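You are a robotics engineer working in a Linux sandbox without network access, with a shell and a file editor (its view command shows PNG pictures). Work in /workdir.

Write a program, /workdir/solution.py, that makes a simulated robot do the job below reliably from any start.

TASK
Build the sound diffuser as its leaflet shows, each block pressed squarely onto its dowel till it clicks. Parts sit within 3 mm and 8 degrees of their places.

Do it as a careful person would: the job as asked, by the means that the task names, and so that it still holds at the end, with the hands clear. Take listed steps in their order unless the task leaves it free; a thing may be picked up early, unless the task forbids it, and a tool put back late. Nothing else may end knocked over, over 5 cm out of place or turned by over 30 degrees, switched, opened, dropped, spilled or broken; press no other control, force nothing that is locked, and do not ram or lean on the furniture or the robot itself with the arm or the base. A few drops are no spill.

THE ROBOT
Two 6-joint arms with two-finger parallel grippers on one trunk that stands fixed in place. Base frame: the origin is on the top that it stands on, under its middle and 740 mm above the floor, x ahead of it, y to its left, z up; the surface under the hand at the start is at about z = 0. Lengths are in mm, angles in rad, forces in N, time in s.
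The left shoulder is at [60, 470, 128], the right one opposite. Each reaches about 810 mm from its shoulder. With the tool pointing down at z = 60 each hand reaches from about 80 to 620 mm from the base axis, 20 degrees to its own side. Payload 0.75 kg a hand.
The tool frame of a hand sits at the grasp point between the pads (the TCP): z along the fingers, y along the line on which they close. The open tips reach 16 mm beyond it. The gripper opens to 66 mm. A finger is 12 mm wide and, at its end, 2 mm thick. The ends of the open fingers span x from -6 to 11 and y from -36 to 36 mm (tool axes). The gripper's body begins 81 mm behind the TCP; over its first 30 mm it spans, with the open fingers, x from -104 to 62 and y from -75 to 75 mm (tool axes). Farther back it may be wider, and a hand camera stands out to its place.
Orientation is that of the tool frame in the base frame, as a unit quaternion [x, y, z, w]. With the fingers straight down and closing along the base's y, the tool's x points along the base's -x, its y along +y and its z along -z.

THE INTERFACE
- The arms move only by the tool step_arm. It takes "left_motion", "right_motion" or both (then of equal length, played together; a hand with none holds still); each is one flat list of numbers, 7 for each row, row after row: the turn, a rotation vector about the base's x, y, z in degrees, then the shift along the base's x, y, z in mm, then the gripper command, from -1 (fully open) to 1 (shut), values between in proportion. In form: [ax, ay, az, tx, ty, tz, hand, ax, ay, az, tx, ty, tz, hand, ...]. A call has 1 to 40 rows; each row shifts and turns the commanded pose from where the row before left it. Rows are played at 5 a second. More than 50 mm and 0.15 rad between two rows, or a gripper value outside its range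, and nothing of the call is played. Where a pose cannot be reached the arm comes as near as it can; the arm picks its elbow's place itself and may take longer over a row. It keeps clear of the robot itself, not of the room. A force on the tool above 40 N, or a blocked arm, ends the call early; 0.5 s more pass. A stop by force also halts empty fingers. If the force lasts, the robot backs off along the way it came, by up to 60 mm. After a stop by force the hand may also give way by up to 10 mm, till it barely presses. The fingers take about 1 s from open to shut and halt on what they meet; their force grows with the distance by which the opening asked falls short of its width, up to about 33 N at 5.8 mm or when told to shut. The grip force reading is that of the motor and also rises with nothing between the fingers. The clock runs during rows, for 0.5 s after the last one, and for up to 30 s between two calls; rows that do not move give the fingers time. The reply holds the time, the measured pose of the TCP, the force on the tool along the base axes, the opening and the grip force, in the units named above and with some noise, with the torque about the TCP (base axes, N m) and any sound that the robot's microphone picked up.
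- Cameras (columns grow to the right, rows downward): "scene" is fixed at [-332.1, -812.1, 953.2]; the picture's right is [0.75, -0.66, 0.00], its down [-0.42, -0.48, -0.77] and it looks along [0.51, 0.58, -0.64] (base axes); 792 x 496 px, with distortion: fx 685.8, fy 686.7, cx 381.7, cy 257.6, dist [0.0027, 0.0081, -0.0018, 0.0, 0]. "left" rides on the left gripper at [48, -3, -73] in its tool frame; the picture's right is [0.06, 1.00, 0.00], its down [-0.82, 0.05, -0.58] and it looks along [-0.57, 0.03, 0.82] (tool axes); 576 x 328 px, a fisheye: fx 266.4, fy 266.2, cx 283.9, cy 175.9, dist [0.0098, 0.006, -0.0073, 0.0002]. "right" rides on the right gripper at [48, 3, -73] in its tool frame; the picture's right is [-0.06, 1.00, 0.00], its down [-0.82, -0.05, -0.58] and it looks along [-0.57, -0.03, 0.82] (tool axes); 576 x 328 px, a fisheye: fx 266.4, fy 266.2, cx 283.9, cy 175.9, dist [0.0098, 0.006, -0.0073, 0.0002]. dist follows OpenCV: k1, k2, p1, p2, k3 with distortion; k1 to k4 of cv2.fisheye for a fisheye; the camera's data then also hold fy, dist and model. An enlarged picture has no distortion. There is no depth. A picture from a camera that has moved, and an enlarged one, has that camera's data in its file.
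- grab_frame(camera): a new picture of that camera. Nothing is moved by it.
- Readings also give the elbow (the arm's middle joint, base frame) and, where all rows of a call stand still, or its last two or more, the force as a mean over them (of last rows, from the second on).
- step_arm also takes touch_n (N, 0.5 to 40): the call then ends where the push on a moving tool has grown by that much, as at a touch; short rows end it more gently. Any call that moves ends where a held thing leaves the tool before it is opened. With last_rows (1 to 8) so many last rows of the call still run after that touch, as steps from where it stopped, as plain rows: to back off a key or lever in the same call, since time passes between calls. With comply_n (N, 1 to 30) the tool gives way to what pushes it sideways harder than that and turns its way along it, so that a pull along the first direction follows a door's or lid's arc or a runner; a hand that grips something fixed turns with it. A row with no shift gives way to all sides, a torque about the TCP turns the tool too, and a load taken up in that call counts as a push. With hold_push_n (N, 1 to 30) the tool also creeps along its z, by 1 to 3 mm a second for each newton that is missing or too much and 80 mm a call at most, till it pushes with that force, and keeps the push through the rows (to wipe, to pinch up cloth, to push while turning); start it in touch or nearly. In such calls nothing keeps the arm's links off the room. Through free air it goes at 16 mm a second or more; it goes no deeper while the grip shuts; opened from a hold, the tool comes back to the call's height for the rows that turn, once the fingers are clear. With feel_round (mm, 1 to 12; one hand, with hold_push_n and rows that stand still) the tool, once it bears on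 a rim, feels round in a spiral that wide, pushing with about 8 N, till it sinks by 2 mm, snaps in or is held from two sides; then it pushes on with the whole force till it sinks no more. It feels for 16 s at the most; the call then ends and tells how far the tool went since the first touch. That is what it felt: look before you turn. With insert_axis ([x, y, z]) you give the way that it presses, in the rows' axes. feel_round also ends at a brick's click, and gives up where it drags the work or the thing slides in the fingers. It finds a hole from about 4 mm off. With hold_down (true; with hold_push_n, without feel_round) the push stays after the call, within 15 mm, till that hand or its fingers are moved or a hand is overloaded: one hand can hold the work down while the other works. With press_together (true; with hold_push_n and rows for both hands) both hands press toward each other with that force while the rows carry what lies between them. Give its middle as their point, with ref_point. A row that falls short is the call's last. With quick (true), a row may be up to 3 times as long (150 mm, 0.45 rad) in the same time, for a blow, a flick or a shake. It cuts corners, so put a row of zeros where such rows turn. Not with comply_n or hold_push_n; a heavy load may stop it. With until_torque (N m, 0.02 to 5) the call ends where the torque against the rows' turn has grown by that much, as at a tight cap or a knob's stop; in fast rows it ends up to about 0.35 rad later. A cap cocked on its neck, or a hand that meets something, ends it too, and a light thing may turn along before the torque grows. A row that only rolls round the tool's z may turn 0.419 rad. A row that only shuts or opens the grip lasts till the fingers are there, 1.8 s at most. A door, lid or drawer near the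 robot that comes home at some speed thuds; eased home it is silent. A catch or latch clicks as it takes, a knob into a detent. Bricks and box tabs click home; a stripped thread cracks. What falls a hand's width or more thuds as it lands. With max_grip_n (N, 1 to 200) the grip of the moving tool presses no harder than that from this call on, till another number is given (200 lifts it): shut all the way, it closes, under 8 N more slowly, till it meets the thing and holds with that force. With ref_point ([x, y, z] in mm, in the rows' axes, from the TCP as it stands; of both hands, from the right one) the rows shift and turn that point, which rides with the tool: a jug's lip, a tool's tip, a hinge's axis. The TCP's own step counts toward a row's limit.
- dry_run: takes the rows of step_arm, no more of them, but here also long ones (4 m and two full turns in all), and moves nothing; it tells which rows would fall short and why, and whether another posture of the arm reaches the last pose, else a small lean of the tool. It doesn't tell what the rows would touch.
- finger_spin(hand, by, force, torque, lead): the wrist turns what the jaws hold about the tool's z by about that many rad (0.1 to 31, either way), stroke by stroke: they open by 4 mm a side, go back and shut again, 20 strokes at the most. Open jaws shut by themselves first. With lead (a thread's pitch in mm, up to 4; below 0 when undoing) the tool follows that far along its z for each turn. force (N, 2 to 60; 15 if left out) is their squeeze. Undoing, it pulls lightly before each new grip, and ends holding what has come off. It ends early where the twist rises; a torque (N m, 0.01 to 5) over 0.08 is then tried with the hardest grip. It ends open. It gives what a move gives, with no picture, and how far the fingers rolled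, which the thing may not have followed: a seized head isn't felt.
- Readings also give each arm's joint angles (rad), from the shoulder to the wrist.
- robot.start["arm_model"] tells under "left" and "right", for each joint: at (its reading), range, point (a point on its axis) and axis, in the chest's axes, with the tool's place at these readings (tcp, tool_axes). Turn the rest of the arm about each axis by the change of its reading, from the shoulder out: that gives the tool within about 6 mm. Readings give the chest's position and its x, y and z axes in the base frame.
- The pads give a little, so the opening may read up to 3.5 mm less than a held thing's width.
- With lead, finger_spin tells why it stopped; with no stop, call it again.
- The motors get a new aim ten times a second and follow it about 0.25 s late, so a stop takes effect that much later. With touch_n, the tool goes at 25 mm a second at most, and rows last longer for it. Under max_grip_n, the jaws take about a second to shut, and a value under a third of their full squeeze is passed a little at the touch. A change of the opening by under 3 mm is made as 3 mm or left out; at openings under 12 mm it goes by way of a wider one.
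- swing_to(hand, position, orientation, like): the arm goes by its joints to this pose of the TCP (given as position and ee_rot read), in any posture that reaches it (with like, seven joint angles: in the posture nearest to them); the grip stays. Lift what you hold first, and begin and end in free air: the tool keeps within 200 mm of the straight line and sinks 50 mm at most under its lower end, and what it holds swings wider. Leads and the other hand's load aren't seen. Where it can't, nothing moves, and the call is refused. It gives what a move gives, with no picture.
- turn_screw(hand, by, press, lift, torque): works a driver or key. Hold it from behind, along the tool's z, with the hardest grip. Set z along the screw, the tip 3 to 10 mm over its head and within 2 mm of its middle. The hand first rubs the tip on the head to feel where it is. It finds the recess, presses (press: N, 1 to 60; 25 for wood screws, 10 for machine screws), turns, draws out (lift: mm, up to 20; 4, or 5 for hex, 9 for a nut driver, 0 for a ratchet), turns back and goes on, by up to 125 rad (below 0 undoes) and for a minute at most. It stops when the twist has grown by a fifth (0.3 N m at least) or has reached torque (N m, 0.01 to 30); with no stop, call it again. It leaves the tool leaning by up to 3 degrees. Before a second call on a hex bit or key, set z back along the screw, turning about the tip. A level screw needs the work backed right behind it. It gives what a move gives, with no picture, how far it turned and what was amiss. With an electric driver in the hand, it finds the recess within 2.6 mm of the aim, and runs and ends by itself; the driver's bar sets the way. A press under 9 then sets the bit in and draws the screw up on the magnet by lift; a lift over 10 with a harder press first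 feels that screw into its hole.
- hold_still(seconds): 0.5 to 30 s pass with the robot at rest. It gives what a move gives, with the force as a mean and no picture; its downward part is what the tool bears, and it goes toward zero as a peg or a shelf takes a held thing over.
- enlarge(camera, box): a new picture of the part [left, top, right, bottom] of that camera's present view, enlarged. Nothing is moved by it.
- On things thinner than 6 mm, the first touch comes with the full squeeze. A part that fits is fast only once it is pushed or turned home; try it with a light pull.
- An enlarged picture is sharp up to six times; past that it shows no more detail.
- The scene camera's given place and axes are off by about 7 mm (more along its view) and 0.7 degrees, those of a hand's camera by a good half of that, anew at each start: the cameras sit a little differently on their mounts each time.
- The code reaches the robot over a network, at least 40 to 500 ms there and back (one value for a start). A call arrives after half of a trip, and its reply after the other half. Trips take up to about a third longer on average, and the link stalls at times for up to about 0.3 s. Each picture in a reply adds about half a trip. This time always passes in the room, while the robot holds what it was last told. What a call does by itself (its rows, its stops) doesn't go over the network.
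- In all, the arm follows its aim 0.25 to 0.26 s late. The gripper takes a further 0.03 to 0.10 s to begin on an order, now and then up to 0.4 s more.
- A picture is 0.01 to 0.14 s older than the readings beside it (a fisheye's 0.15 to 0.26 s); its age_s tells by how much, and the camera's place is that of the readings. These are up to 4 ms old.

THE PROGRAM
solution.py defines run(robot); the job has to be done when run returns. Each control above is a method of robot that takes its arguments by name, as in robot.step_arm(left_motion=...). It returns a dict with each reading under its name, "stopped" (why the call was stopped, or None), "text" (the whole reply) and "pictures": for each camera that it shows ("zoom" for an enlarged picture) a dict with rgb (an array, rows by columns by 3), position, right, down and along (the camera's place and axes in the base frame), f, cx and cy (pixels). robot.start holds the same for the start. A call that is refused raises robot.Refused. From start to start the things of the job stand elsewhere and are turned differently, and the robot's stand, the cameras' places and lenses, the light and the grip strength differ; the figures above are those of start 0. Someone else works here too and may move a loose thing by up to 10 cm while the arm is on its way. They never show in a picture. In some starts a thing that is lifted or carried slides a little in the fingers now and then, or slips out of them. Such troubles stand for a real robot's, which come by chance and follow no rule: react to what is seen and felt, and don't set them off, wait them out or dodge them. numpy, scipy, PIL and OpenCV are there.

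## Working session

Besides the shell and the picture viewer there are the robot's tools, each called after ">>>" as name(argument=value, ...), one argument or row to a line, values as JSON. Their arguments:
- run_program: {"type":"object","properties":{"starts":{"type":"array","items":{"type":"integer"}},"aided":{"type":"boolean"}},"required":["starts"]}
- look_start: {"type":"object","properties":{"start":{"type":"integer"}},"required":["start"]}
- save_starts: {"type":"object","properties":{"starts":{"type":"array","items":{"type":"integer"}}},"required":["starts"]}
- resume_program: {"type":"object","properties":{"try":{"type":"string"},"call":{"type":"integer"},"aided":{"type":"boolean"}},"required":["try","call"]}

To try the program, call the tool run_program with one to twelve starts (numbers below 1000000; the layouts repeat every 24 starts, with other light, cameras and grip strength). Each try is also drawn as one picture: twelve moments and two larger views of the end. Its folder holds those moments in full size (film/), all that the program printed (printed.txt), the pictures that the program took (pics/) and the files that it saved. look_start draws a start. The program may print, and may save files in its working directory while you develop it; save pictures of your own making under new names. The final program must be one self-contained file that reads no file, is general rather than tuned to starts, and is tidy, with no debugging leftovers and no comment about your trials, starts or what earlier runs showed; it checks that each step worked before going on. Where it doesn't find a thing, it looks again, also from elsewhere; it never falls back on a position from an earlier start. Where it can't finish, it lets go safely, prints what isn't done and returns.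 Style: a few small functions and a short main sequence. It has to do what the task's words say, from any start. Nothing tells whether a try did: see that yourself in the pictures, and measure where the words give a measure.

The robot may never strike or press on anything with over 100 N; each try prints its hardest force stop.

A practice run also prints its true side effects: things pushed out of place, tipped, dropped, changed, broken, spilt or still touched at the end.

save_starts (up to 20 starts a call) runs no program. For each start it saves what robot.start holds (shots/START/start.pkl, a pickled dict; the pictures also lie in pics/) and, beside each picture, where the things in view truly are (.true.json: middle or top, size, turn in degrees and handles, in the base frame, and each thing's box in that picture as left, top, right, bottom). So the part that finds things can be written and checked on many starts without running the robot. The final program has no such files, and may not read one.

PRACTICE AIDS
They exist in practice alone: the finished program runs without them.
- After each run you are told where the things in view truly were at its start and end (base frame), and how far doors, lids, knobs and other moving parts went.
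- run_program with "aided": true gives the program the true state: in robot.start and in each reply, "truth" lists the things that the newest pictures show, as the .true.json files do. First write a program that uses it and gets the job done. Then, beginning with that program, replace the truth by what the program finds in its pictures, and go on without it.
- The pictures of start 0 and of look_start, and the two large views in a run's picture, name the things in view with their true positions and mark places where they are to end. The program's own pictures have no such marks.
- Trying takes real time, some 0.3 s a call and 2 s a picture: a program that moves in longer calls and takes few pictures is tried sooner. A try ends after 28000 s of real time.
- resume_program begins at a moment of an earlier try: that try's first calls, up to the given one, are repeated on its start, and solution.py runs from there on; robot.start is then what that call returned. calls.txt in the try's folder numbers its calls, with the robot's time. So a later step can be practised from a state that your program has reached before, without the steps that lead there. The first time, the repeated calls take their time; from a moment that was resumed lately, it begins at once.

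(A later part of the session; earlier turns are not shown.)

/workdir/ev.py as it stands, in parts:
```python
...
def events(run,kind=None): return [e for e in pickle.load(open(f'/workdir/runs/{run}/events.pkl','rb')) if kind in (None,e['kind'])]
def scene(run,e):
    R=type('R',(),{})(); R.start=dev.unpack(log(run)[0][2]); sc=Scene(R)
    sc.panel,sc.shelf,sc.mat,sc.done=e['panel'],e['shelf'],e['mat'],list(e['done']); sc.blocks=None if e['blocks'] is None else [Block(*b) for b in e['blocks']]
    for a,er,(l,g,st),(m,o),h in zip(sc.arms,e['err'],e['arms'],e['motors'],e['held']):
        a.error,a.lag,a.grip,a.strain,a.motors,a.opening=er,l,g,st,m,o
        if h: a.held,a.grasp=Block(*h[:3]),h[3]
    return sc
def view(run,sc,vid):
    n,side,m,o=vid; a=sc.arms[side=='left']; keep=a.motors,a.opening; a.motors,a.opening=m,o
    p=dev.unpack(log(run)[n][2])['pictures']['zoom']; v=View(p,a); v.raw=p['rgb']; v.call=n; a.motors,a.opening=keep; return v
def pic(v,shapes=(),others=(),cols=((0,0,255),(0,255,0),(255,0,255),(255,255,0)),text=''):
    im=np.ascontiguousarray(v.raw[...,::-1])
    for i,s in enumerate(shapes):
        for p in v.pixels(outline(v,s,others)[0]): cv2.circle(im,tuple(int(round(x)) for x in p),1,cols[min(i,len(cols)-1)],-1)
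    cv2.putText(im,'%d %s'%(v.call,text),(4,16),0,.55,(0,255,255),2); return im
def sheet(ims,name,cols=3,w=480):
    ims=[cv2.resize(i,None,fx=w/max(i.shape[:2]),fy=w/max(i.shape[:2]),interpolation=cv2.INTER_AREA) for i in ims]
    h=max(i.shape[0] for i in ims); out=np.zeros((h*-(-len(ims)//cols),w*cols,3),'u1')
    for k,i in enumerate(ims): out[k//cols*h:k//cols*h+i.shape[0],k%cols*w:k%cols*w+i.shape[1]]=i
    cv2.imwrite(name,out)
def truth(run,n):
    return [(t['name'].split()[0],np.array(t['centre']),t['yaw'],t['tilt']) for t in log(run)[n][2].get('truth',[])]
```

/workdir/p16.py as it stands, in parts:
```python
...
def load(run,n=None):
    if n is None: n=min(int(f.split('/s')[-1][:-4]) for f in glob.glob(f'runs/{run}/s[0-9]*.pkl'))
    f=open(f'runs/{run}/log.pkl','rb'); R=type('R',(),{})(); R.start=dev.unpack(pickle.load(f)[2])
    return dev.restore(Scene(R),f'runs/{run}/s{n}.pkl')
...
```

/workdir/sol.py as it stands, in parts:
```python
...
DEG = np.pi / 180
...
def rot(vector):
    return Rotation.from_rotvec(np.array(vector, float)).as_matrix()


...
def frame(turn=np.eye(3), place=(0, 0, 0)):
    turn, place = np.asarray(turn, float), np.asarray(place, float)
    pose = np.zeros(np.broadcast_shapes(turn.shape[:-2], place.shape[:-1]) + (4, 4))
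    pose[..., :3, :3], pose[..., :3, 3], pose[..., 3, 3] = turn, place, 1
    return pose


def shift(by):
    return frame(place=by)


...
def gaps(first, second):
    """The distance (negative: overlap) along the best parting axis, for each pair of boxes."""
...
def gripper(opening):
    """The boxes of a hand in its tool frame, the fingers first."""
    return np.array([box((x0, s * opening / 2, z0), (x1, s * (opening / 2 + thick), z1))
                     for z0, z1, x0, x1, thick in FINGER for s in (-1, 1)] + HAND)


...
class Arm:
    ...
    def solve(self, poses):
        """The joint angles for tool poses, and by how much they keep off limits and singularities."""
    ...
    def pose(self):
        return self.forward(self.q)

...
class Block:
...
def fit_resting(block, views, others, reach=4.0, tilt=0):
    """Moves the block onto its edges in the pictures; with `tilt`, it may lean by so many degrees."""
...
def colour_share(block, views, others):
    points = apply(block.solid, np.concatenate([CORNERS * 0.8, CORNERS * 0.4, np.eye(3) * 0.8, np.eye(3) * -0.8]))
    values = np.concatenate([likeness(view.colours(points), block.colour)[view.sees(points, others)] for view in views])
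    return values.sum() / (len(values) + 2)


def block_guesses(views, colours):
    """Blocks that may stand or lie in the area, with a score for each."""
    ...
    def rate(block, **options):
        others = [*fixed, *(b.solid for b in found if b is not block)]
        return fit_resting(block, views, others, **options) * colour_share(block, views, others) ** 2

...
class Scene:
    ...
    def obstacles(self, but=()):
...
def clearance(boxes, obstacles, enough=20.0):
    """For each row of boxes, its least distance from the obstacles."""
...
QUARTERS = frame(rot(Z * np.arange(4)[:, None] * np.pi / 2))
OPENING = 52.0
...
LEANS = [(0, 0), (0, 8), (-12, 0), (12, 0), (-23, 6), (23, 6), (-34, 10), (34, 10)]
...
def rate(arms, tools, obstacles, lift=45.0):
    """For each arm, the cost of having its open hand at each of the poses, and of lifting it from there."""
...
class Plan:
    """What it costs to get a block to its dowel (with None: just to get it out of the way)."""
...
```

```bash
cd /workdir && cat src/i_work.py; cat wrapper.py dev.py ev.py harvest.py ed.py st.py
```

```text
# ---------------------------------------------------------------- handling

def advance(arm, goal, way, point, stride, steer=True):
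    """Goes to the pose in strides against `way`. Returns how far short of it a point of the tool was held up."""
    def height():
        return (apply(arm.pose, point) - apply(goal, point)) @ way

    owed = 0.0
    for _ in range(40):
        before = height()
        if before < 1.0:
            break
        step = min(max(before if before < 1.4 * stride else stride, 2.0), 15 - owed)
        arm.creep(shift(way * (before - step)) @ goal if steer else shift(-way * step) @ arm.pose, point)
        made = before - height()
        owed = max(0.5 * owed if made > 0.6 * step else owed + step - made, 0)
        if owed > 7 and made < 1:
            arm.play([[0, 0, 0, *way * (owed - 2)], STILL])
            return height()
    return 0.0


def steady(arm, goal, point, within=0.7):
    """Brings a point of the tool plumb over or under its place in the pose."""
    for _ in range(5):
        off = apply(arm.pose, point) - apply(goal, point)
        if norm(off[:2]) < within and norm(between(arm.pose, goal)[:3]) < 0.9 * DEG:
            break
        arm.creep(shift(Z * (off[2] - 0.3)) @ goal, point)


@contextmanager
def withdrawal(arm, way):
    """However the steps within end, the hand then comes back along the way as far as it went."""
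    start = arm.pose[:3, 3] @ way
    try:
        yield
    finally:
        if start - arm.pose[:3, 3] @ way > 3:
            arm.line(shift(way * (start - arm.pose[:3, 3] @ way)) @ arm.pose)


def check_hold(arm):
    """Makes sure that the block is still in the fingers, and tells whether a picture shows how it sits there."""
    if arm.opening < SIDE - 4:
        raise Trouble("the %s block has slipped out of the fingers" % arm.held.colour)
    return fit_held(arm, look(arm, apply(arm.pose @ arm.grasp @ arm.held.shape, CORNERS))) > 0.25


def check_panel(scene, arm):
    panel, quality = fit_panel(scene, [look(arm, apply(scene.panel @ BOARD, CORNERS))], scene.panel, 4)
    if quality < 0.3:
        raise Trouble("the panel is no longer where it was")
    scene.panel = panel


def take(scene, block, move):
    """Takes hold of the block and lifts it clear."""
    arm, hold, way = move.arm, inv(block.pose) @ move.tool, move.hover / norm(move.hover)
    if abs(arm.opening - move.opening) > 1.5:
        arm.fingers(move.opening)
    travel(scene, arm, arm.solve(shift(move.hover) @ move.tool)[0])
    confirm(scene, block, look(arm, apply(block.pose, CORNERS * 70)))
    tool = block.pose @ hold
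    with withdrawal(arm, way):
        arm.creep(shift(move.hover - 2 * way) @ tool, 12 * Z)
        if advance(arm, tool, way, 12 * Z, 10) > 3:
            raise Trouble("the fingers met something at the %s block" % block.colour)
        arm.fingers(0)
        if not -4 < arm.opening - SIDE < 10:
            arm.fingers(move.opening)
            raise Trouble("the fingers missed the %s block" % block.colour)
        arm.held, arm.grasp = block, inv(arm.pose) @ block.pose
        scene.blocks.remove(block)
    check_hold(arm)


def let_go(scene, arm, opening):
    arm.held.pose = arm.pose @ arm.grasp
    scene.blocks.append(arm.held)
    arm.held = None
    arm.fingers(opening)


def set_down(scene, move):
    """Sets the held block down at a stopover."""
    arm, block, way = move.arm, move.arm.held, move.hover / norm(move.hover)
    place = move.tool @ arm.grasp
    travel(scene, arm, arm.solve(shift(move.hover) @ move.tool)[0])
    sure = check_hold(arm)
    tool, middle = place @ inv(arm.grasp), arm.grasp[:3, 3]
    with withdrawal(arm, way):
        level = not advance(arm, shift(5 * way) @ tool, way, middle, 12) and 8 < advance(arm, shift(-14 * Z) @ tool, Z, middle, 3) < 19
        if sure and not level and scene.setbacks < 3:
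            raise Trouble("the %s block did not come down on level ground" % block.colour)
        let_go(scene, arm, move.opening)
    block.pose = frame(place[:3, :3], (*block.place[:2], place[2, 3]))
    scene.stale = not (sure and level)


def lower_onto_dowel(scene, arm, dowel, turn):
    """Threads the held block between its neighbours and onto its dowel. Tells whether that worked."""
    tool, foot = scene.panel @ seat(dowel) @ turn @ inv(arm.grasp), apply(arm.grasp, -Z * arm.held.length / 2)
    ledges = {DOWEL_HEIGHT: np.zeros(3)}
    for other in scene.done:
        away = scene.panel[:3, :3] @ (DOWELS[dowel] - DOWELS[other]) / PITCH
        if norm(away) < 1.5:
            level = LENGTH[COLOURS[other]]
            ledges[level] = ledges.get(level, 0) + 1.2 * away * (norm(away) < 1.1)
    offsets = [np.zeros(3), *(2.2 * rot(Z * DEG * around) @ X for around in (0, 180, 60, 240, 120, 300))]
    for level in sorted(ledges, reverse=True):
        while offsets:
            goal = shift(ledges[level] + offsets[0]) @ tool
            if advance(arm, shift(Z * (level + 4)) @ goal, Z, foot, 12) > 2:
                return False
            steady(arm, goal, foot)
            if advance(arm, shift(Z * (level - 5)) @ goal, Z, foot, 3) < 1.5:
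                break
            offsets.pop(0)
            arm.line(shift(9 * Z) @ arm.pose)
    if offsets:
        advance(arm, tool, Z, foot, 4, steer=False)
    return bool(offsets)


def press_home(arm, point, forces):
    """Presses down ever harder till the block clicks. It may sit askew, so the hand rocks it through upright."""
    height, across = apply(arm.pose, point)[2], np.cross(arm.pose[:3, 1], Z)
    with suppress(Trouble):
        for force, side in itertools.product(forces, (0, 0.2, -0.2)):
            if arm.clicked or apply(arm.pose, point)[2] < height - 6:
                break
            arm.press(force * (side * across - Z), point, 6 if side < 0 else 3)
        if arm.strain.any():
            arm.press(0 * Z, point)


def note_seated(scene, block, dowel):
    scene.blocks.remove(block)
    scene.done.append(dowel)


def seat_block(scene, move, dowel):
    """Puts the held block on its dowel and presses it till it clicks."""
    arm, block = move.arm, move.arm.held
    turn = frame(np.rint((inv(scene.panel) @ move.tool @ arm.grasp)[:3, :3]))
    arm.clicked = False
    travel(scene, arm, arm.solve(shift(headroom(scene, dowel) * Z) @ move.tool)[0])
    for _ in range(3):
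        if not check_hold(arm):
            raise Trouble("the %s block does not show in the fingers" % block.colour)
        check_panel(scene, arm)
        with withdrawal(arm, Z):
            if lower_onto_dowel(scene, arm, dowel, turn):
                press_home(arm, apply(arm.grasp, -Z * block.length / 2), (14, 20, 25))
                let_go(scene, arm, move.opening)
                block.pose = scene.panel @ seat(dowel)
                if arm.clicked:
                    note_seated(scene, block, dowel)
                arm.line(shift(Z * (block.end(1)[2, 3] - arm.pose[2, 3] + 36)) @ arm.pose)
                return
    block.sure = False
    raise Trouble("the %s block does not go onto its dowel" % block.colour)


def press_again(scene, block, dowel):
    """Presses with the fingertips on the top of a block that is on its dowel but has not clicked."""
    top = (scene.panel @ seat(dowel))[:3, 3] + Z * block.length / 2
    tools = np.array([frame(scene.panel[:3, :3] @ upright(yaw * DEG, pitch * DEG), top) @ shift(-16 * Z)
                      for yaw in range(0, 360, 45) for pitch in range(-45, 46, 15)])
    cost = rate(scene.arms, tools, scene.surroundings(but=[block])) + 4 * (1 + tools[:, 2, 2])
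    for a, i in itertools.islice(ranked(cost + scene.whim(cost.shape)), 1):
        arm = scene.arms[a]
        travel(scene, arm, arm.solve(shift(40 * Z) @ tools[i])[0])
        before, arm.clicked = scene.panel, False
        check_panel(scene, arm)
        arm.fingers(24)
        with withdrawal(arm, Z):
            if not 9 < advance(arm, shift(-14 * Z) @ scene.panel @ inv(before) @ tools[i], Z, 16 * Z, 5) < 21:
                raise Trouble("the %s block is not down on its dowel" % block.colour)
            press_home(arm, 16 * Z, (14, 21, 28))
        if arm.clicked or scene.setbacks >= 4:
            scene.silent += [] if arm.clicked else [dowel]
            return note_seated(scene, block, dowel)
    raise Trouble("the %s block has not clicked" % block.colour)


# ---------------------------------------------------------------- the job

BUILDING_ROOM = box((-118, -72, -DOWEL_HEIGHT), (118, 72, 200))


def choose(scene, blocks, dowel):
    """The plan and the pick for whichever of the blocks is easiest, or None."""
    plans = [Plan(scene, block, dowel) for block in blocks]
    options = [(plan, move) for plan in plans for move in [plan.pick()] if move]
    return min(options, key=lambda option: option[1].cost, default=None)


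def transfer(scene, dowel):
    """Takes a block one move nearer to the dowel: onto it, to a stopover, or another out of its way."""
    colour, place = COLOURS[dowel], (scene.panel @ seat(dowel))[:3, 3]
    strays = [block for block in scene.blocks if gaps(block.solid[None], scene.panel @ BUILDING_ROOM[None]).min() < 0]
    blocks = strays or [block for block in scene.blocks if block.colour == colour]
    if not blocks:
        raise Trouble("no %s block is to be seen" % colour)
    for block in strays:
        if block.colour == colour and norm(block.place - place) < 6:
            return press_again(scene, block, dowel)
    choice = choose(scene, [block for block in blocks if block.colour == colour], dowel)
    if choice and not choice[0].block.sure:
        find_hole(scene, choice[0].block)
        choice = choose(scene, [choice[0].block], dowel)
    if not choice:
        solids = np.array([block.solid for block in blocks])
        near = [b for b in scene.blocks if b not in blocks and gaps(b.solid[None], solids).min() < 35]
        choice = choose(scene, strays + near, None)
    if not choice:
        raise Trouble("no %s block can be taken" % colour)
    plan, move = choice
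    take(scene, plan.block, move)
    move = plan.put(move.arm)
    if move.hover is None:
        seat_block(scene, move, dowel)
    else:
        set_down(scene, move)


def empty_hands(scene):
    """Sets down what a hand still holds, and opens the fingers."""
    for arm in scene.arms:
        if arm.held:
            arm.fingers(0)
            if arm.opening > SIDE - 4:
                set_down(scene, Plan(scene, arm.held, None).put(arm))
            arm.held = None
        if arm.opening < 60:
            arm.fingers(66)


def fill(scene, dowel):
    """Gets a block home on the dowel, in as many moves as that takes. After a setback it looks anew."""
    scene.setbacks = 0
    for _ in range(16):
        try:
            if scene.stale:
                empty_hands(scene)
                survey(scene)
                scene.stale = False
            transfer(scene, dowel)
        except Trouble as trouble:
            print("Setback:", trouble)
            scene.setbacks, scene.stale = scene.setbacks + 1, True
        if dowel in scene.done:
            return
        if scene.setbacks > 7:
            break
    raise Trouble("the %s block for row %d, place %d will not go home" % (COLOURS[dowel], dowel // 5 + 1, dowel % 5 + 1))


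def order(scene):
    """The dowels in the leaflet's order of colours; of a colour, the farthest first."""
    def reach(dowel):
        return min(norm(apply(scene.panel, DOWELS[dowel]) - arm.point[0]) for arm in scene.arms)
    return sorted(range(len(DOWELS)), key=lambda dowel: (LENGTH[COLOURS[dowel]], -reach(dowel)))


def finish(scene):
    """Empties the hands, takes them clear, and tells what is not done."""
    with suppress(Trouble):
        empty_hands(scene)
    with suppress(Trouble):
        travel(scene, scene.arms[0], rest_posture(scene.arms[0]))
    for dowel, colour in enumerate(COLOURS):
        if dowel not in scene.done or dowel in scene.silent:
            print("Not done: the %s block in row %d, place %d %s." % (
                colour, dowel // 5 + 1, dowel % 5 + 1, "gave no click" if dowel in scene.done else "is not on its dowel"))
    print("%d of %d blocks have clicked home." % (len(scene.done) - len(scene.silent), len(DOWELS)))


def run(robot):
    cv2.setNumThreads(1)
    scene = Scene(robot)
    try:
        learn_arms(scene)
        for dowel in order(scene):
            fill(scene, dowel)
    except (Trouble, robot.Refused) as trouble:
        print("Giving up:", trouble)
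    finish(scene)
import sys; sys.path.insert(0,'/workdir')
import sol,dev,traceback
def run(robot):
    robot,sc=dev.begin(robot); say=dev.trace(robot,sc)
    sol.Scene=lambda r:sc; sol.print=lambda *a:(say('>>>',*a),print(*a))
    if sc.panel is not None: sol.learn_arms=lambda sc:None
    order=sol.order; sol.order=lambda sc:[d for d in order(sc) if d not in sc.done]
    try: sol.run(robot)
    except Exception: say(traceback.format_exc()); print(traceback.format_exc())
"""Dev only: records replies for offline replay."""
import pickle,numpy as np,cv2,time,resource
def pack(r):
    r=dict(r); r['pictures']={k:{**p,'rgb':cv2.imencode('.png',p['rgb'])[1].tobytes()} for k,p in r.get('pictures',{}).items()}; return r
def unpack(r):
    r=dict(r); r['pictures']={k:{**p,'rgb':cv2.imdecode(np.frombuffer(p['rgb'],'u1'),1)} for k,p in r['pictures'].items()}; return r
class Rec:
    def __init__(s,robot):
        s.robot=robot; s.start=robot.start; s.Refused=robot.Refused; s.f=open('log.pkl','wb'); s.n=0; s.put(('start',{},pack(robot.start)))
    def put(s,x): pickle.dump(x,s.f); s.f.flush()
    def __getattr__(s,name):
        def call(**k):
            r=getattr(s.robot,name)(**k); s.n+=1; s.put((name,k,pack(r))); s.last=r; return r
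        return call
def read(run):
    out=[]; f=open(f'/workdir/runs/{run}/log.pkl','rb')
    while True:
        try: out.append(pickle.load(f))
        except Exception: return out
class End(BaseException): pass
class Replay:
    Refused=type('Refused',(Exception,),{})
    def __init__(s,run,stop=None): s.L=read(run); s.start=unpack(s.L[0][2]); s.n=0; s.stop=stop or len(s.L)-1
    def __getattr__(s,name):
        def call(**k):
            if s.n>=s.stop: raise End('end')
            s.n+=1; n,kk,r=s.L[s.n]
            if n!=name: raise End(f'diverged at {s.n}: {name} vs {n}')
            s.last=unpack(r); return s.last
        return call
def views(run):
    """All hand views of a log, with the arms."""
    import sol
    R=Replay(run); sc=sol.Scene(R); V=[]; arms={a.side:a for a in sc.arms}
    for i,(n,k,r) in enumerate(R.L[1:],1):
        if n=='enlarge' and k['camera']=='scene': pass
        elif n=='enlarge': v=sol.View(unpack(r)['pictures']['zoom'],arms.get(k['camera'])); v.call=i; V.append(v)
        elif 'left_position' in r:
            for h,a in arms.items():
                if h+'_motion' in k or n!='step_arm': a.read(r)
    return sc,V
def calibrated(run):
    sc,V=views(run); sc.panel,err=pickle.load(open(f'/workdir/runs/{run}/cal.pkl','rb'))
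    for a,e in zip(sc.arms,err): a.error=e
    for v in V:
        if v.arm: v.update()
    return sc,V
SURVEYS=['013_start%d'%s for s in (3,4,10,15,17,18,21,23)]+['008_start1']
def true_blocks(s):
    import geo,sol
    out=[]
    for t in geo.truth(s%24):
        if 'block' in t['name']:
            R=sol.rot(sol.Z*t['yaw']*sol.DEG)
            if t['tilt']>45: R=R@sol.rot(sol.Y*np.pi/2)
            out.append(sol.Block(t['name'].split()[0],sol.frame(R,t['centre']),True))
    return out
def survey(run):
    sc,V=calibrated(run); n=5 if run[:3]=='008' else 6
    return sc,[[v for v in V if v.arm is a][-n:] for a in sc.arms],V
def dump(sc,name):
    pickle.dump(dict(panel=sc.panel,err=[a.error for a in sc.arms],shelf=sc.shelf,mat=sc.mat,done=list(sc.done),blocks=None if sc.blocks is None else [(b.colour,b.pose,b.sure) for b in sc.blocks],
        arms=[(a.lag,a.grip,a.strain) for a in sc.arms],setbacks=sc.setbacks,stale=sc.stale,held=[(a.held.colour,a.held.pose,a.held.sure,a.grasp) if a.held else None for a in sc.arms]),open(name,'wb'))
def restore(sc,name):
    import sol
    d=pickle.load(open(name,'rb')); sc.panel,sc.shelf,sc.mat,sc.done=d['panel'],d['shelf'],d['mat'],d['done']
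    sc.blocks=None if d['blocks'] is None else [sol.Block(*b) for b in d['blocks']]; sc.stale=d.get('stale',False)
    for a,h in zip(sc.arms,d.get('held',[])):
        if h: a.held,a.grasp=sol.Block(*h[:3]),h[3]
    for a,e,(l,g,st) in zip(sc.arms,d['err'],d['arms']): a.error,a.lag,a.grip,a.strain=e,l,g,st
    return sc
def trace(robot,sc):
    """Logs the main steps of sol to out.txt."""
    import sol,functools; from sol import DEG,norm,between,apply,inv
    np.set_printoptions(suppress=True,linewidth=250,precision=1); f=open('out.txt','w'); t0=time.time()
    def say(*a): print('%d'%robot.n,*a,file=f,flush=True)
    def wrap(name,pre=None,post=None):
        fn=getattr(sol,name)
        def g(*a,**k):
            s=pre(*a,**k) if pre else None
            r=fn(*a,**k)
            if post: post(s,r,*a,**k)
            return r
        setattr(sol,name,g)
    tl=lambda T:'tilt %d/%d'%(round(np.arcsin(T[2,0])/DEG),round(np.arcsin(T[2,1])/DEG))
    st=lambda s:np.r_[s[:3]/DEG,s[3:]]
    def tr(sc,d): dump(sc,'s%d.pkl'%robot.n); say('--- dowel',d,sol.COLOURS[d],'sim %d real %d cpu %d'%(max(a.reply['time'] for a in sc.arms),time.time()-t0,time.process_time()))
    wrap('transfer',tr)
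    wrap('take',lambda sc,b,m:say('take',m.arm.side,b.colour,'S' if b.standing else 'L',b.place,tl(m.tool),'open',m.opening,'cost %.1f'%m.cost,'grasp',(inv(m.tool)@b.pose)[:3,3]))
    wrap('set_down',lambda sc,m:say('set_down',(m.tool@m.arm.grasp)[:3,3],tl(m.tool)))
    wrap('seat_block',lambda sc,m,d:say('seat',m.tool[:3,3],tl(m.tool)))
    wrap('confirm',lambda sc,b,v:b.pose,lambda p,r,sc,b,v:say(' confirm',st(between(p,b.pose))[2:]))
    wrap('fit_held',lambda a,v:a.grasp,lambda p,r,a,v:say(' held q%.2f'%r,st(between(p,a.grasp))[[1,3,4,5]],'gap',a.opening))
    wrap('fit_panel',None,lambda p,r,sc,V,pose,reach:say(' panel q%.2f'%r[1],st(between(pose,r[0]))[2:5]))
    wrap('hole_score',None,lambda p,r,v,F:say(' hole %.2f'%r))
    wrap('advance',lambda *a,**k:robot.n,lambda n,r,arm,goal,way,point,*a,**k:r and say(' stall %.1f'%r,'from call',n,'off',apply(arm.pose,point)-apply(goal,point)))
    wrap('lower_onto_dowel',lambda *a:robot.n,lambda n,r,sc,arm,d,turn:say(' lowered',r,'in',robot.n-n,st(between(sc.panel@sol.seat(d)@turn,arm.pose@arm.grasp))))
    wrap('press_home',lambda a,p,F:(robot.n,a.pose[2,3]),lambda s,r,a,p,F:say(' press',F[0],'calls',robot.n-s[0],'clicked',a.clicked,'dz %.1f'%(a.pose[2,3]-s[1])))
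    wrap('survey',None,lambda s,r,sc:say('survey',len(sc.blocks),'of',15-len(sc.done),'rss',resource.getrusage(0).ru_maxrss//1024))
    wrap('press_again',lambda sc,b,d:say('PRESS AGAIN'))
    wrap('empty_hands',lambda sc:(dump(sc,'e%d.pkl'%robot.n),say('empty_hands'))[0])
    return say
def begin(robot):
    """A recorded robot and a scene; resumed from resume.txt if robot.start is not a true start."""
    import sol
    if robot.start['time']<.5:
        R=Rec(robot); return R,sol.Scene(R)
    run,f=open('/workdir/resume.txt').read().split(); n=int(f.lstrip('se')); L=read(run); now=robot.start
    R=Rec.__new__(Rec); R.robot=robot; R.Refused=robot.Refused; R.f=open('log.pkl','wb'); R.n=n; R.start=unpack(L[0][2])
    for i,(a,k,r) in enumerate(L[:n+1]): R.put((a,k,r if i==0 else {**r,'pictures':{}}))
    sc=restore(sol.Scene(R),f'/workdir/runs/{run}/{f}.pkl'); last=[r for a,k,r in L[:n+1] if 'left_position' in r][-1]
    for a in sc.arms: a.read(last); a.clicked=False
    return R,sc
"""Offline access to harvested events."""
import sys,pickle,functools; sys.path.insert(0,'/workdir')
import sol,dev,numpy as np,cv2; from sol import *
np.set_printoptions(suppress=True,linewidth=250,precision=1)
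RUNS=['017_start%d'%s for s in (26,27,28,29,30,31,32,33,34,45)]
@functools.lru_cache(1)
def log(run): return dev.read(run)
def events(run,kind=None): return [e for e in pickle.load(open(f'/workdir/runs/{run}/events.pkl','rb')) if kind in (None,e['kind'])]
def scene(run,e):
    R=type('R',(),{})(); R.start=dev.unpack(log(run)[0][2]); sc=Scene(R)
    sc.panel,sc.shelf,sc.mat,sc.done=e['panel'],e['shelf'],e['mat'],list(e['done']); sc.blocks=None if e['blocks'] is None else [Block(*b) for b in e['blocks']]
    for a,er,(l,g,st),(m,o),h in zip(sc.arms,e['err'],e['arms'],e['motors'],e['held']):
        a.error,a.lag,a.grip,a.strain,a.motors,a.opening=er,l,g,st,m,o
        if h: a.held,a.grasp=Block(*h[:3]),h[3]
    return sc
def view(run,sc,vid):
    n,side,m,o=vid; a=sc.arms[side=='left']; keep=a.motors,a.opening; a.motors,a.opening=m,o
    p=dev.unpack(log(run)[n][2])['pictures']['zoom']; v=View(p,a); v.raw=p['rgb']; v.call=n; a.motors,a.opening=keep; return v
def pic(v,shapes=(),others=(),cols=((0,0,255),(0,255,0),(255,0,255),(255,255,0)),text=''):
    im=np.ascontiguousarray(v.raw[...,::-1])
    for i,s in enumerate(shapes):
        for p in v.pixels(outline(v,s,others)[0]): cv2.circle(im,tuple(int(round(x)) for x in p),1,cols[min(i,len(cols)-1)],-1)
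    cv2.putText(im,'%d %s'%(v.call,text),(4,16),0,.55,(0,255,255),2); return im
def sheet(ims,name,cols=3,w=480):
    ims=[cv2.resize(i,None,fx=w/max(i.shape[:2]),fy=w/max(i.shape[:2]),interpolation=cv2.INTER_AREA) for i in ims]
    h=max(i.shape[0] for i in ims); out=np.zeros((h*-(-len(ims)//cols),w*cols,3),'u1')
    for k,i in enumerate(ims): out[k//cols*h:k//cols*h+i.shape[0],k%cols*w:k%cols*w+i.shape[1]]=i
    cv2.imwrite(name,out)
def truth(run,n):
    return [(t['name'].split()[0],np.array(t['centre']),t['yaw'],t['tilt']) for t in log(run)[n][2].get('truth',[])]
"""harvest.py MODULE run...: replays runs with the code that made them; saves events for offline study"""
import sys,os,pickle,importlib,copy; sys.path.insert(0,'/workdir')
import dev,numpy as np
mod,run=sys.argv[1:3]; sol=importlib.import_module(mod)
R=dev.Replay(run); sc=sol.Scene(R); sol.Scene=lambda r:sc; E=[]
def snap(): return dict(n=R.n,panel=sc.panel,shelf=sc.shelf,mat=sc.mat,done=list(sc.done),blocks=None if sc.blocks is None else [(b.colour,b.pose,b.sure) for b in sc.blocks],err=[a.error for a in sc.arms],
    arms=[(a.lag,a.grip,a.strain) for a in sc.arms],motors=[(a.motors,a.opening) for a in sc.arms],held=[(a.held.colour,a.held.pose,a.held.sure,a.grasp) if a.held else None for a in sc.arms])
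look=sol.look
def look2(arm,*a,**k):
    v=look(arm,*a,**k); v.call=R.n; return v
sol.look=look2
vid=lambda v:(v.call,v.arm.side,v.motors,v.opening)
def wrap(name,pre):
    fn=getattr(sol,name)
    def g(*a,**k):
        e=dict(kind=name,caller=sys._getframe(1).f_code.co_name,**snap()); x=pre(*a,**k)
        if x is not None: e.update(x); E.append(e)
        r=fn(*a,**k); e['result']=r if name!='find_blocks' else [(b.colour,b.pose) for b in r]; e['end']=R.n; e['after']=snap(); return r
    setattr(sol,name,g)
wrap('fit_held',lambda arm,v:dict(view=vid(v)))
wrap('confirm',lambda sc,b,v:dict(view=vid(v),block=sc.blocks.index(b)))
wrap('fit_panel',lambda sc,V,pose,reach:dict(views=[vid(v) for v in V],pose=pose,reach=reach))
wrap('find_blocks',lambda V,f,w:dict(views=[vid(v) for v in V],wanted=w))
wrap('find_hole',lambda sc,b:dict(block=sc.blocks.index(b)))
wrap('advance',lambda arm,goal,way,point,stride,steer=True:dict(side=arm.side,goal=goal,way=way,point=point,stride=stride,steer=steer))
sol.print=lambda *a:None
try: sol.run(R)
except dev.End as e: print(run,e)
pickle.dump(E,open(f'/workdir/runs/{run}/events.pkl','wb')); print(run,len(E),R.n,len(R.L))
def sub(path,*pairs):
    s=open('/workdir/src/'+path).read()
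    for a,b in pairs:
        assert s.count(a)==1,(path,s.count(a),a)
        s=s.replace(a,b)
    open('/workdir/src/'+path,'w').write(s)
def cut(path,start,end,new):
    s=open('/workdir/src/'+path).read(); a=s.index(start); b=s.index(end,a+1) if end else len(s)
    open('/workdir/src/'+path,'w').write(s[:a]+new+s[b:])
"""st.py run first last: per-call tool pose in the panel frame"""
import sys,glob; sys.path.insert(0,'/workdir')
from sol import *; import dev,pickle
np.set_printoptions(suppress=True,linewidth=250,precision=1)
run,a,b=sys.argv[1],int(sys.argv[2]),int(sys.argv[3]); R=dev.Replay(run); sc=Scene(R)
ns=sorted(int(f.split('/s')[-1][:-4]) for f in glob.glob(f'runs/{run}/s[0-9]*.pkl')); dev.restore(sc,f'runs/{run}/s{max([n for n in ns if n<=a] or ns[:1])}.pkl')
for i in range(a,min(b+1,len(R.L))):
    n,k,r=R.L[i]
    if n!='step_arm':
        T=[t for t in r.get('truth',[]) if t['centre'][2]>0 and ('panel' in t['name'] or norm(np.array(t['centre'][:2])-sc.panel[:2,3])<130)] if len(sys.argv)>4 else ''
        print(i,n,[(t['name'][:3],t['centre'],t['yaw'],t['tilt']) for t in T]); continue
    arm=sc.arms['left_motion' in k]; arm.read(r); m=np.reshape(k[arm.side+'_motion'],(-1,7)); T=arm.pose
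    print(i,arm.side[0],len(m),'cmd',m[:,3:6].sum(0),'tcp',T[:3,3],'tilt',np.arcsin(T[2,:2])/DEG,'gap',arm.opening,'F',np.round(r[arm.side+'_ft_force']).astype(int),r.get('heard',''),(r['stopped'] or '')[:90])
```

```bash
cd /workdir && ls runs/017_start30 | head -50 | tr '\n' ' '; grep -n ">>>\|survey\|--- dowel" runs/017_start30/out.txt | tail -40; free -m; nproc; df -h /workdir | tail -1
```

```text
calls.txt e356.pkl e45.pkl e539.pkl e573.pkl e607.pkl e641.pkl e675.pkl e709.pkl e743.pkl e777.pkl events.pkl film film.png log.pkl out.txt pics printed.txt s109.pkl s139.pkl s168.pkl s206.pkl s238.pkl s272.pkl s311.pkl s351.pkl s391.pkl s421.pkl s464.pkl s496.pkl s539.pkl s573.pkl s607.pkl s641.pkl s675.pkl s709.pkl s743.pkl s777.pkl s79.pkl sight.pkl solution.py 67:311 --- dowel 9 yellow sim 591 real 747 cpu 47
77:351 --- dowel 7 teal sim 659 real 828 cpu 51
80:356 >>> Setback: the teal block is no longer where it was
85:391 survey 8 of 9 rss 232
86:391 --- dowel 7 teal sim 732 real 911 cpu 66
94:421 --- dowel 7 teal sim 798 real 981 cpu 71
103:464 --- dowel 4 teal sim 866 real 1065 cpu 75
111:496 --- dowel 4 teal sim 929 real 1131 cpu 79
120:539 --- dowel 10 teal sim 1004 real 1212 cpu 82
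121:539 >>> Setback: no teal block can be taken
126:573 survey 6 of 7 rss 241
127:573 --- dowel 10 teal sim 1060 real 1278 cpu 93
128:573 >>> Setback: no teal block can be taken
133:607 survey 6 of 7 rss 242
134:607 --- dowel 10 teal sim 1121 real 1347 cpu 104
135:607 >>> Setback: no teal block can be taken
140:641 survey 6 of 7 rss 243
141:641 --- dowel 10 teal sim 1182 real 1413 cpu 115
142:641 >>> Setback: no teal block can be taken
147:675 survey 6 of 7 rss 243
148:675 --- dowel 10 teal sim 1243 real 1482 cpu 125
149:675 >>> Setback: no teal block can be taken
154:709 survey 6 of 7 rss 243
155:709 --- dowel 10 teal sim 1304 real 1551 cpu 136
156:709 >>> Setback: no teal block can be taken
161:743 survey 6 of 7 rss 243
162:743 --- dowel 10 teal sim 1366 real 1619 cpu 147
163:743 >>> Setback: no teal block can be taken
168:777 survey 6 of 7 rss 244
169:777 --- dowel 10 teal sim 1427 real 1686 cpu 158
170:777 >>> Setback: no teal block can be taken
171:777 >>> Giving up: the teal block for row 3, place 1 will not go home
173:779 >>> Not done: the red block in row 1, place 1 is not on its dowel.
174:779 >>> Not done: the black block in row 1, place 3 is not on its dowel.
175:779 >>> Not done: the black block in row 2, place 2 is not on its dowel.
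176:779 >>> Not done: the red block in row 2, place 4 is not on its dowel.
177:779 >>> Not done: the teal block in row 3, place 1 is not on its dowel.
178:779 >>> Not done: the black block in row 3, place 4 is not on its dowel.
179:779 >>> Not done: the red block in row 3, place 5 is not on its dowel.
180:779 >>> 8 of 15 blocks have clicked home.
               total        used        free      shared  buff/cache   available
Mem:            3984         349        2919          13         949        3635
Swap:              0           0           0
2
/dev/vda        252G  4.6G   77G   6% /
```

```bash
cd /workdir && cat p16.py; cat > r1.py <<'E'
from ev import *
run='017_start30'
E=events(run,'find_blocks')
e=E[1]; sc=scene(run,e)
print(e['n'],sc.panel[:3,3],sc.shelf[:3,3],sc.mat[:3,3],sc.done)
for c,p in e['result']: print(c,p[:3,3],p[:3,2])
T={}
for v in e['views']:
    for t in truth(run,v[0]): T[t[0],tuple(np.round(t[1]))]=t
for t in T.values(): print(t)
V=[view(run,sc,v) for v in e['views']]
sheet([pic(v,[Block(c,p).solid for c,p in e['result']],cols=((0,0,255),)) for v in V[:6]],'pics/r1.png',3,500)
E
python3 r1.py
```

```text
import sys,time,os; sys.path.insert(0,'/workdir')
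from sol import *; import dev,pickle,sol,glob
np.set_printoptions(suppress=True,linewidth=250,precision=1)
def load(run,n=None):
    if n is None: n=min(int(f.split('/s')[-1][:-4]) for f in glob.glob(f'runs/{run}/s[0-9]*.pkl'))
    f=open(f'runs/{run}/log.pkl','rb'); R=type('R',(),{})(); R.start=dev.unpack(pickle.load(f)[2])
    return dev.restore(Scene(R),f'runs/{run}/s{n}.pkl')
def tilt(T): return int(round(np.arcsin(T[2,0])/DEG))
out=[]
def go(sc,arm,q):
    route(sc,arm,q); arm.motors=q-arm.error[:6]
def take_(sc,b,m):
    a=m.arm; a.opening=m.opening; go(sc,a,a.solve(shift(m.hover)@m.tool)[0]); a.held,a.grasp,a.opening=b,m.grasp,43.2; sc.blocks.remove(b)
    lean=round(np.arcsin(min(abs(m.tool[:3,1]@np.cross(b.pose[:3,:3]@m.grasp[:3,:3].T@Y,m.tool[:3,0])),1))/DEG); lean=round(np.arccos(min(np.abs(m.tool[:3,1]@b.pose[:3,:3]).max(),1))/DEG)
    out.append('%s%s%s%d%s'%(a.side[0].upper(),b.colour[0] if b.colour!=cur else '','s' if b.standing else 'l',tilt(m.tool),'~%d'%lean if lean else ''))
def down_(sc,m):
    a=m.arm; go(sc,a,a.solve(shift(m.hover)@m.tool)[0]); b=a.held; b.pose=m.tool@a.grasp; sc.blocks.append(b); a.held=None; a.opening=m.opening; out[-1]+='>%d'%tilt(m.tool)
def seat_(sc,m,d):
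    a=m.arm; go(sc,a,a.solve(shift(headroom(sc,d)*Z)@m.tool)[0]); sc.done.append(d); a.held=None; a.opening=56; a.motors=a.solve(shift(45*Z)@m.tool)[0]-a.error[:6]
    r=clearance((shift(np.linspace(0,headroom(sc,d),12)[:,None]*Z)@m.tool)[:,None]@gripper(56),sc.surroundings()[np.arange(len(sc.surroundings()))!=9+len(sc.done)-1])
    out[-1]+='>%d'%tilt(m.tool)
def hole_(sc,b):
    b.sure=True
    if (b.pose[2,2]<0 if b.standing else rng.random()<.5): b.pose=b.pose@frame(rot(X*np.pi))
if __name__=='__main__':
  sol.take,sol.set_down,sol.seat_block,sol.find_hole=take_,down_,seat_,hole_
  for run in sys.argv[1:]:
    sc=load(run); rng=np.random.default_rng(1); t0=time.time(); out.clear()
    for d in order(sc):
        cur=COLOURS[d]; out.append('|%s%d'%(cur[0],d))
        try:
            for it in range(8):
                if d not in sc.done: transfer(sc,d)
        except Trouble as t: out.append('**%s**'%t); sc.done.append(d); [setattr(a,'held',None) for a in sc.arms]
    print(run,len(sc.blocks),'%.0fs'%(time.time()-t0),' '.join(out),flush=True)
391 [373.8  -4.   38.8] [538.   0.  85.] [354.   -4.    4.5] [3, 11, 5, 1, 12, 9]
red [454.8 319.   29.3] [ 0.6  0.8 -0. ]
red [385.5 170.7  29.7] [1.  0.1 0. ]
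teal [464.1 208.1  28.9] [-0.5  0.9  0. ]
red [ 496.5 -364.6   29.2] [-0.5  0.8 -0. ]
teal [ 408.  -299.4   29.4] [-1.   0.1 -0. ]
teal [501.8 -91.   28.8] [-0.1  1.  -0. ]
black [ 475.  -205.1   62.1] [0. 0. 1.]
black [461.5 413.9  29.4] [-1.   0.1  0. ]
('diffuser', array([366.,  -4.,  25.]), -88.0, 0)
('red', array([455., 320.,  31.]), -115.0, 90)
('yellow', array([378., -95.,  52.]), 92.0, 0)
('black', array([267., 363.,  31.]), -28.0, 90)
('white', array([326.,  41.,  42.]), -88.0, 0)
('teal', array([ 408., -299.,   31.]), 173.0, 90)
('white', array([422., -47.,  42.]), -88.0, 0)
('black', array([ 474., -204.,   64.]), -86.0, 0)
('teal', array([464., 209.,  31.]), 107.0, 90)
('red', array([ 496., -364.,   31.]), -68.0, 90)
('yellow', array([328.,  -5.,  52.]), -178.0, 0)
('teal', array([501., -90.,  31.]), -18.0, 90)
('white', array([370.,  89.,  42.]), -179.0, 0)
('yellow', array([418.,  45.,  52.]), -178.0, 0)
('black', array([461., 415.,  31.]), 75.0, 90)
('red', array([385., 171.,  31.]), -176.0, 90)
```

View /workdir/pics/r1.png

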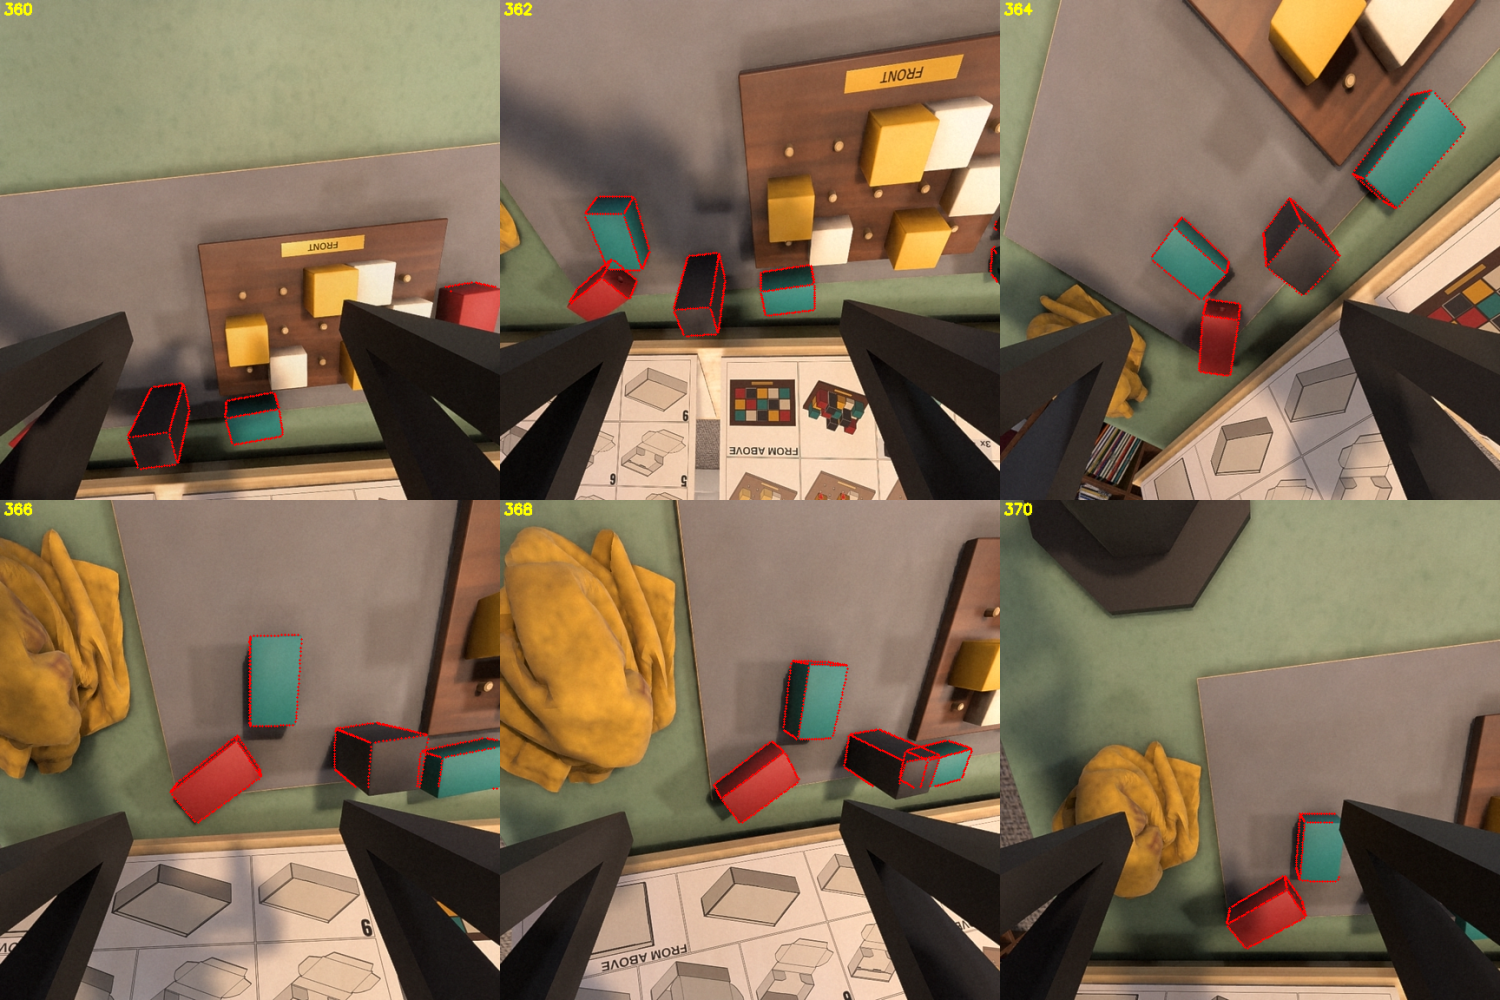

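```bash
cd /workdir && cat >> r1.py <<'E'
sheet([pic(v,[Block(c,p).solid for c,p in e['result']],cols=((0,0,255),)) for v in V[10:]],'pics/r1.png',3,400)
G=[(s,b) for s,b in block_guesses(V,['black']) ]
for s,b in G[:10]: print('%.2f'%s,b.place,b.standing,'q %.2f c %.2f'%(fit_resting(b,V,[]),colour_share(b,V,[])))
import p16
sc=p16.load(run,539); b=[b for b in sc.blocks if b.colour=='teal'][0]; print(b.pose,b.sure)
P=Plan(sc,b,10); print(np.isfinite(P.holding).sum(),P.holding.shape)
turned = QUARTERS[:, None] @ P.holds
offsets = np.array([frame(rot(X * lean * DEG)) @ shift(-back * Z) for lean, back in LEANS])
T=b.pose@turned@offsets[:,None,None]
cost=rate(sc.arms,T,P.obstacles); print(np.isfinite(cost).sum())
T=T.reshape(-1,4,4); T=T[T[:,2,2]<-.2]
room=clearance(T[:,None]@gripper(OPENING),P.obstacles,12); sp=np.array([a.solve(T)[1] for a in sc.arms]).max(0)
print('room>1',(room>1).sum(),'spare>0',(sp>0).sum(), 'both', ((room>1)&(sp>0)).sum(), room[sp>0].max())
for i in np.argsort(-room*(sp>-.1))[:8]: print(room[i],sp[i],T[i,:3,2],T[i,:3,3],[round(float(gaps(T[i]@gripper(OPENING),o[None]).min()),1) for o in P.obstacles[:9]])
E
python3 r1.py | tail -32
```

```text
('red', array([ 496., -364.,   31.]), -68.0, 90)
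('yellow', array([328.,  -5.,  52.]), -178.0, 0)
('teal', array([501., -90.,  31.]), -18.0, 90)
('white', array([370.,  89.,  42.]), -179.0, 0)
('yellow', array([418.,  45.,  52.]), -178.0, 0)
('black', array([461., 415.,  31.]), 75.0, 90)
('red', array([385., 171.,  31.]), -176.0, 90)
0.25 [ 474. -204.   64.] True q 0.61 c 0.93
0.13 [462. 412.  31.] False q 0.54 c 0.61
0.06 [ 158. -464.   31.] False q 0.18 c 0.69
0.06 [ 496. -224.   31.] False q 0.20 c 0.82
0.06 [ 140. -506.   31.] False q 0.18 c 0.77
0.06 [124. 494.  31.] False q 0.13 c 0.77
0.05 [466. 394.  31.] False q 0.21 c 0.68
0.05 [ 172. -466.   64.] True q 0.15 c 0.58
0.05 [156. 444.  64.] True q 0.12 c 0.44
0.04 [ 182. -432.   64.] True q 0.07 c 0.47
[[  0.   -1.   -0.1 501.8]
 [ -0.   -0.1   1.  -91. ]
 [ -1.   -0.   -0.   28.8]
 [  0.    0.    0.    1. ]] False
162 (2, 93)
0
room>1 0 spare>0 506 both 0 -5.268408486369246
-32.207256257832015 -0.34826136163017585 [-0.4 -0.9 -0.2] [500.6 -61.6  28.7] [-32.2, -14.4, 355.5, -26.5, -38.4, -33.6, 425.9, 399.5, -6.4]
-14.481597454196438 -0.27658627018172177 [ 0.7  0.6 -0.4] [ 495.9 -116.3   31.2] [-12.8, -21.8, 267.1, 23.2, 63.8, 25.1, 231.9, 562.5, -14.1]
-32.57675536408949 -0.33613287854784113 [ 0.4 -0.9 -0.2] [496.7 -61.6  28.7] [-32.6, -41.6, 269.1, 25.2, 56.6, 33.3, 358.4, 329.5, -23.5]
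-36.03481340352293 -0.33565759798668837 [ 0.4 -0.9 -0.2] [496.1 -56.7  28.7] [-32.6, -41.6, 268.4, 25.8, 57.2, 33.6, 363.3, 324.7, -23.9]
-32.26204225220654 -0.1593387468515889 [-0.1 -1.  -0.2] [502.6 -87.1  28.8] [-32.3, -17.6, 330.4, -26.2, 6.2, -16.3, 350.6, 327.1, -6.5]
-32.19769176307368 -0.35071765174935476 [-0.1 -1.  -0.2] [ 504.9 -104.9   28.9] [-32.2, -17.5, 332.8, -26.3, 3.9, -17.2, 347.0, 345.0, -6.5]
-32.076480349555894 -0.3413921770931475 [-0.6 -0.8 -0.2] [500.7 -54.4  28.7] [-32.1, -7.8, 388.1, -39.9, -64.3, -49.0, 470.6, 445.7, 2.5]
-32.185806094787736 -0.34758105980575793 [-0.4 -0.9 -0.2] [501.3 -67.6  28.7] [-32.2, -13.7, 356.2, -26.5, -39.2, -33.9, 420.7, 402.6, -6.4]
```

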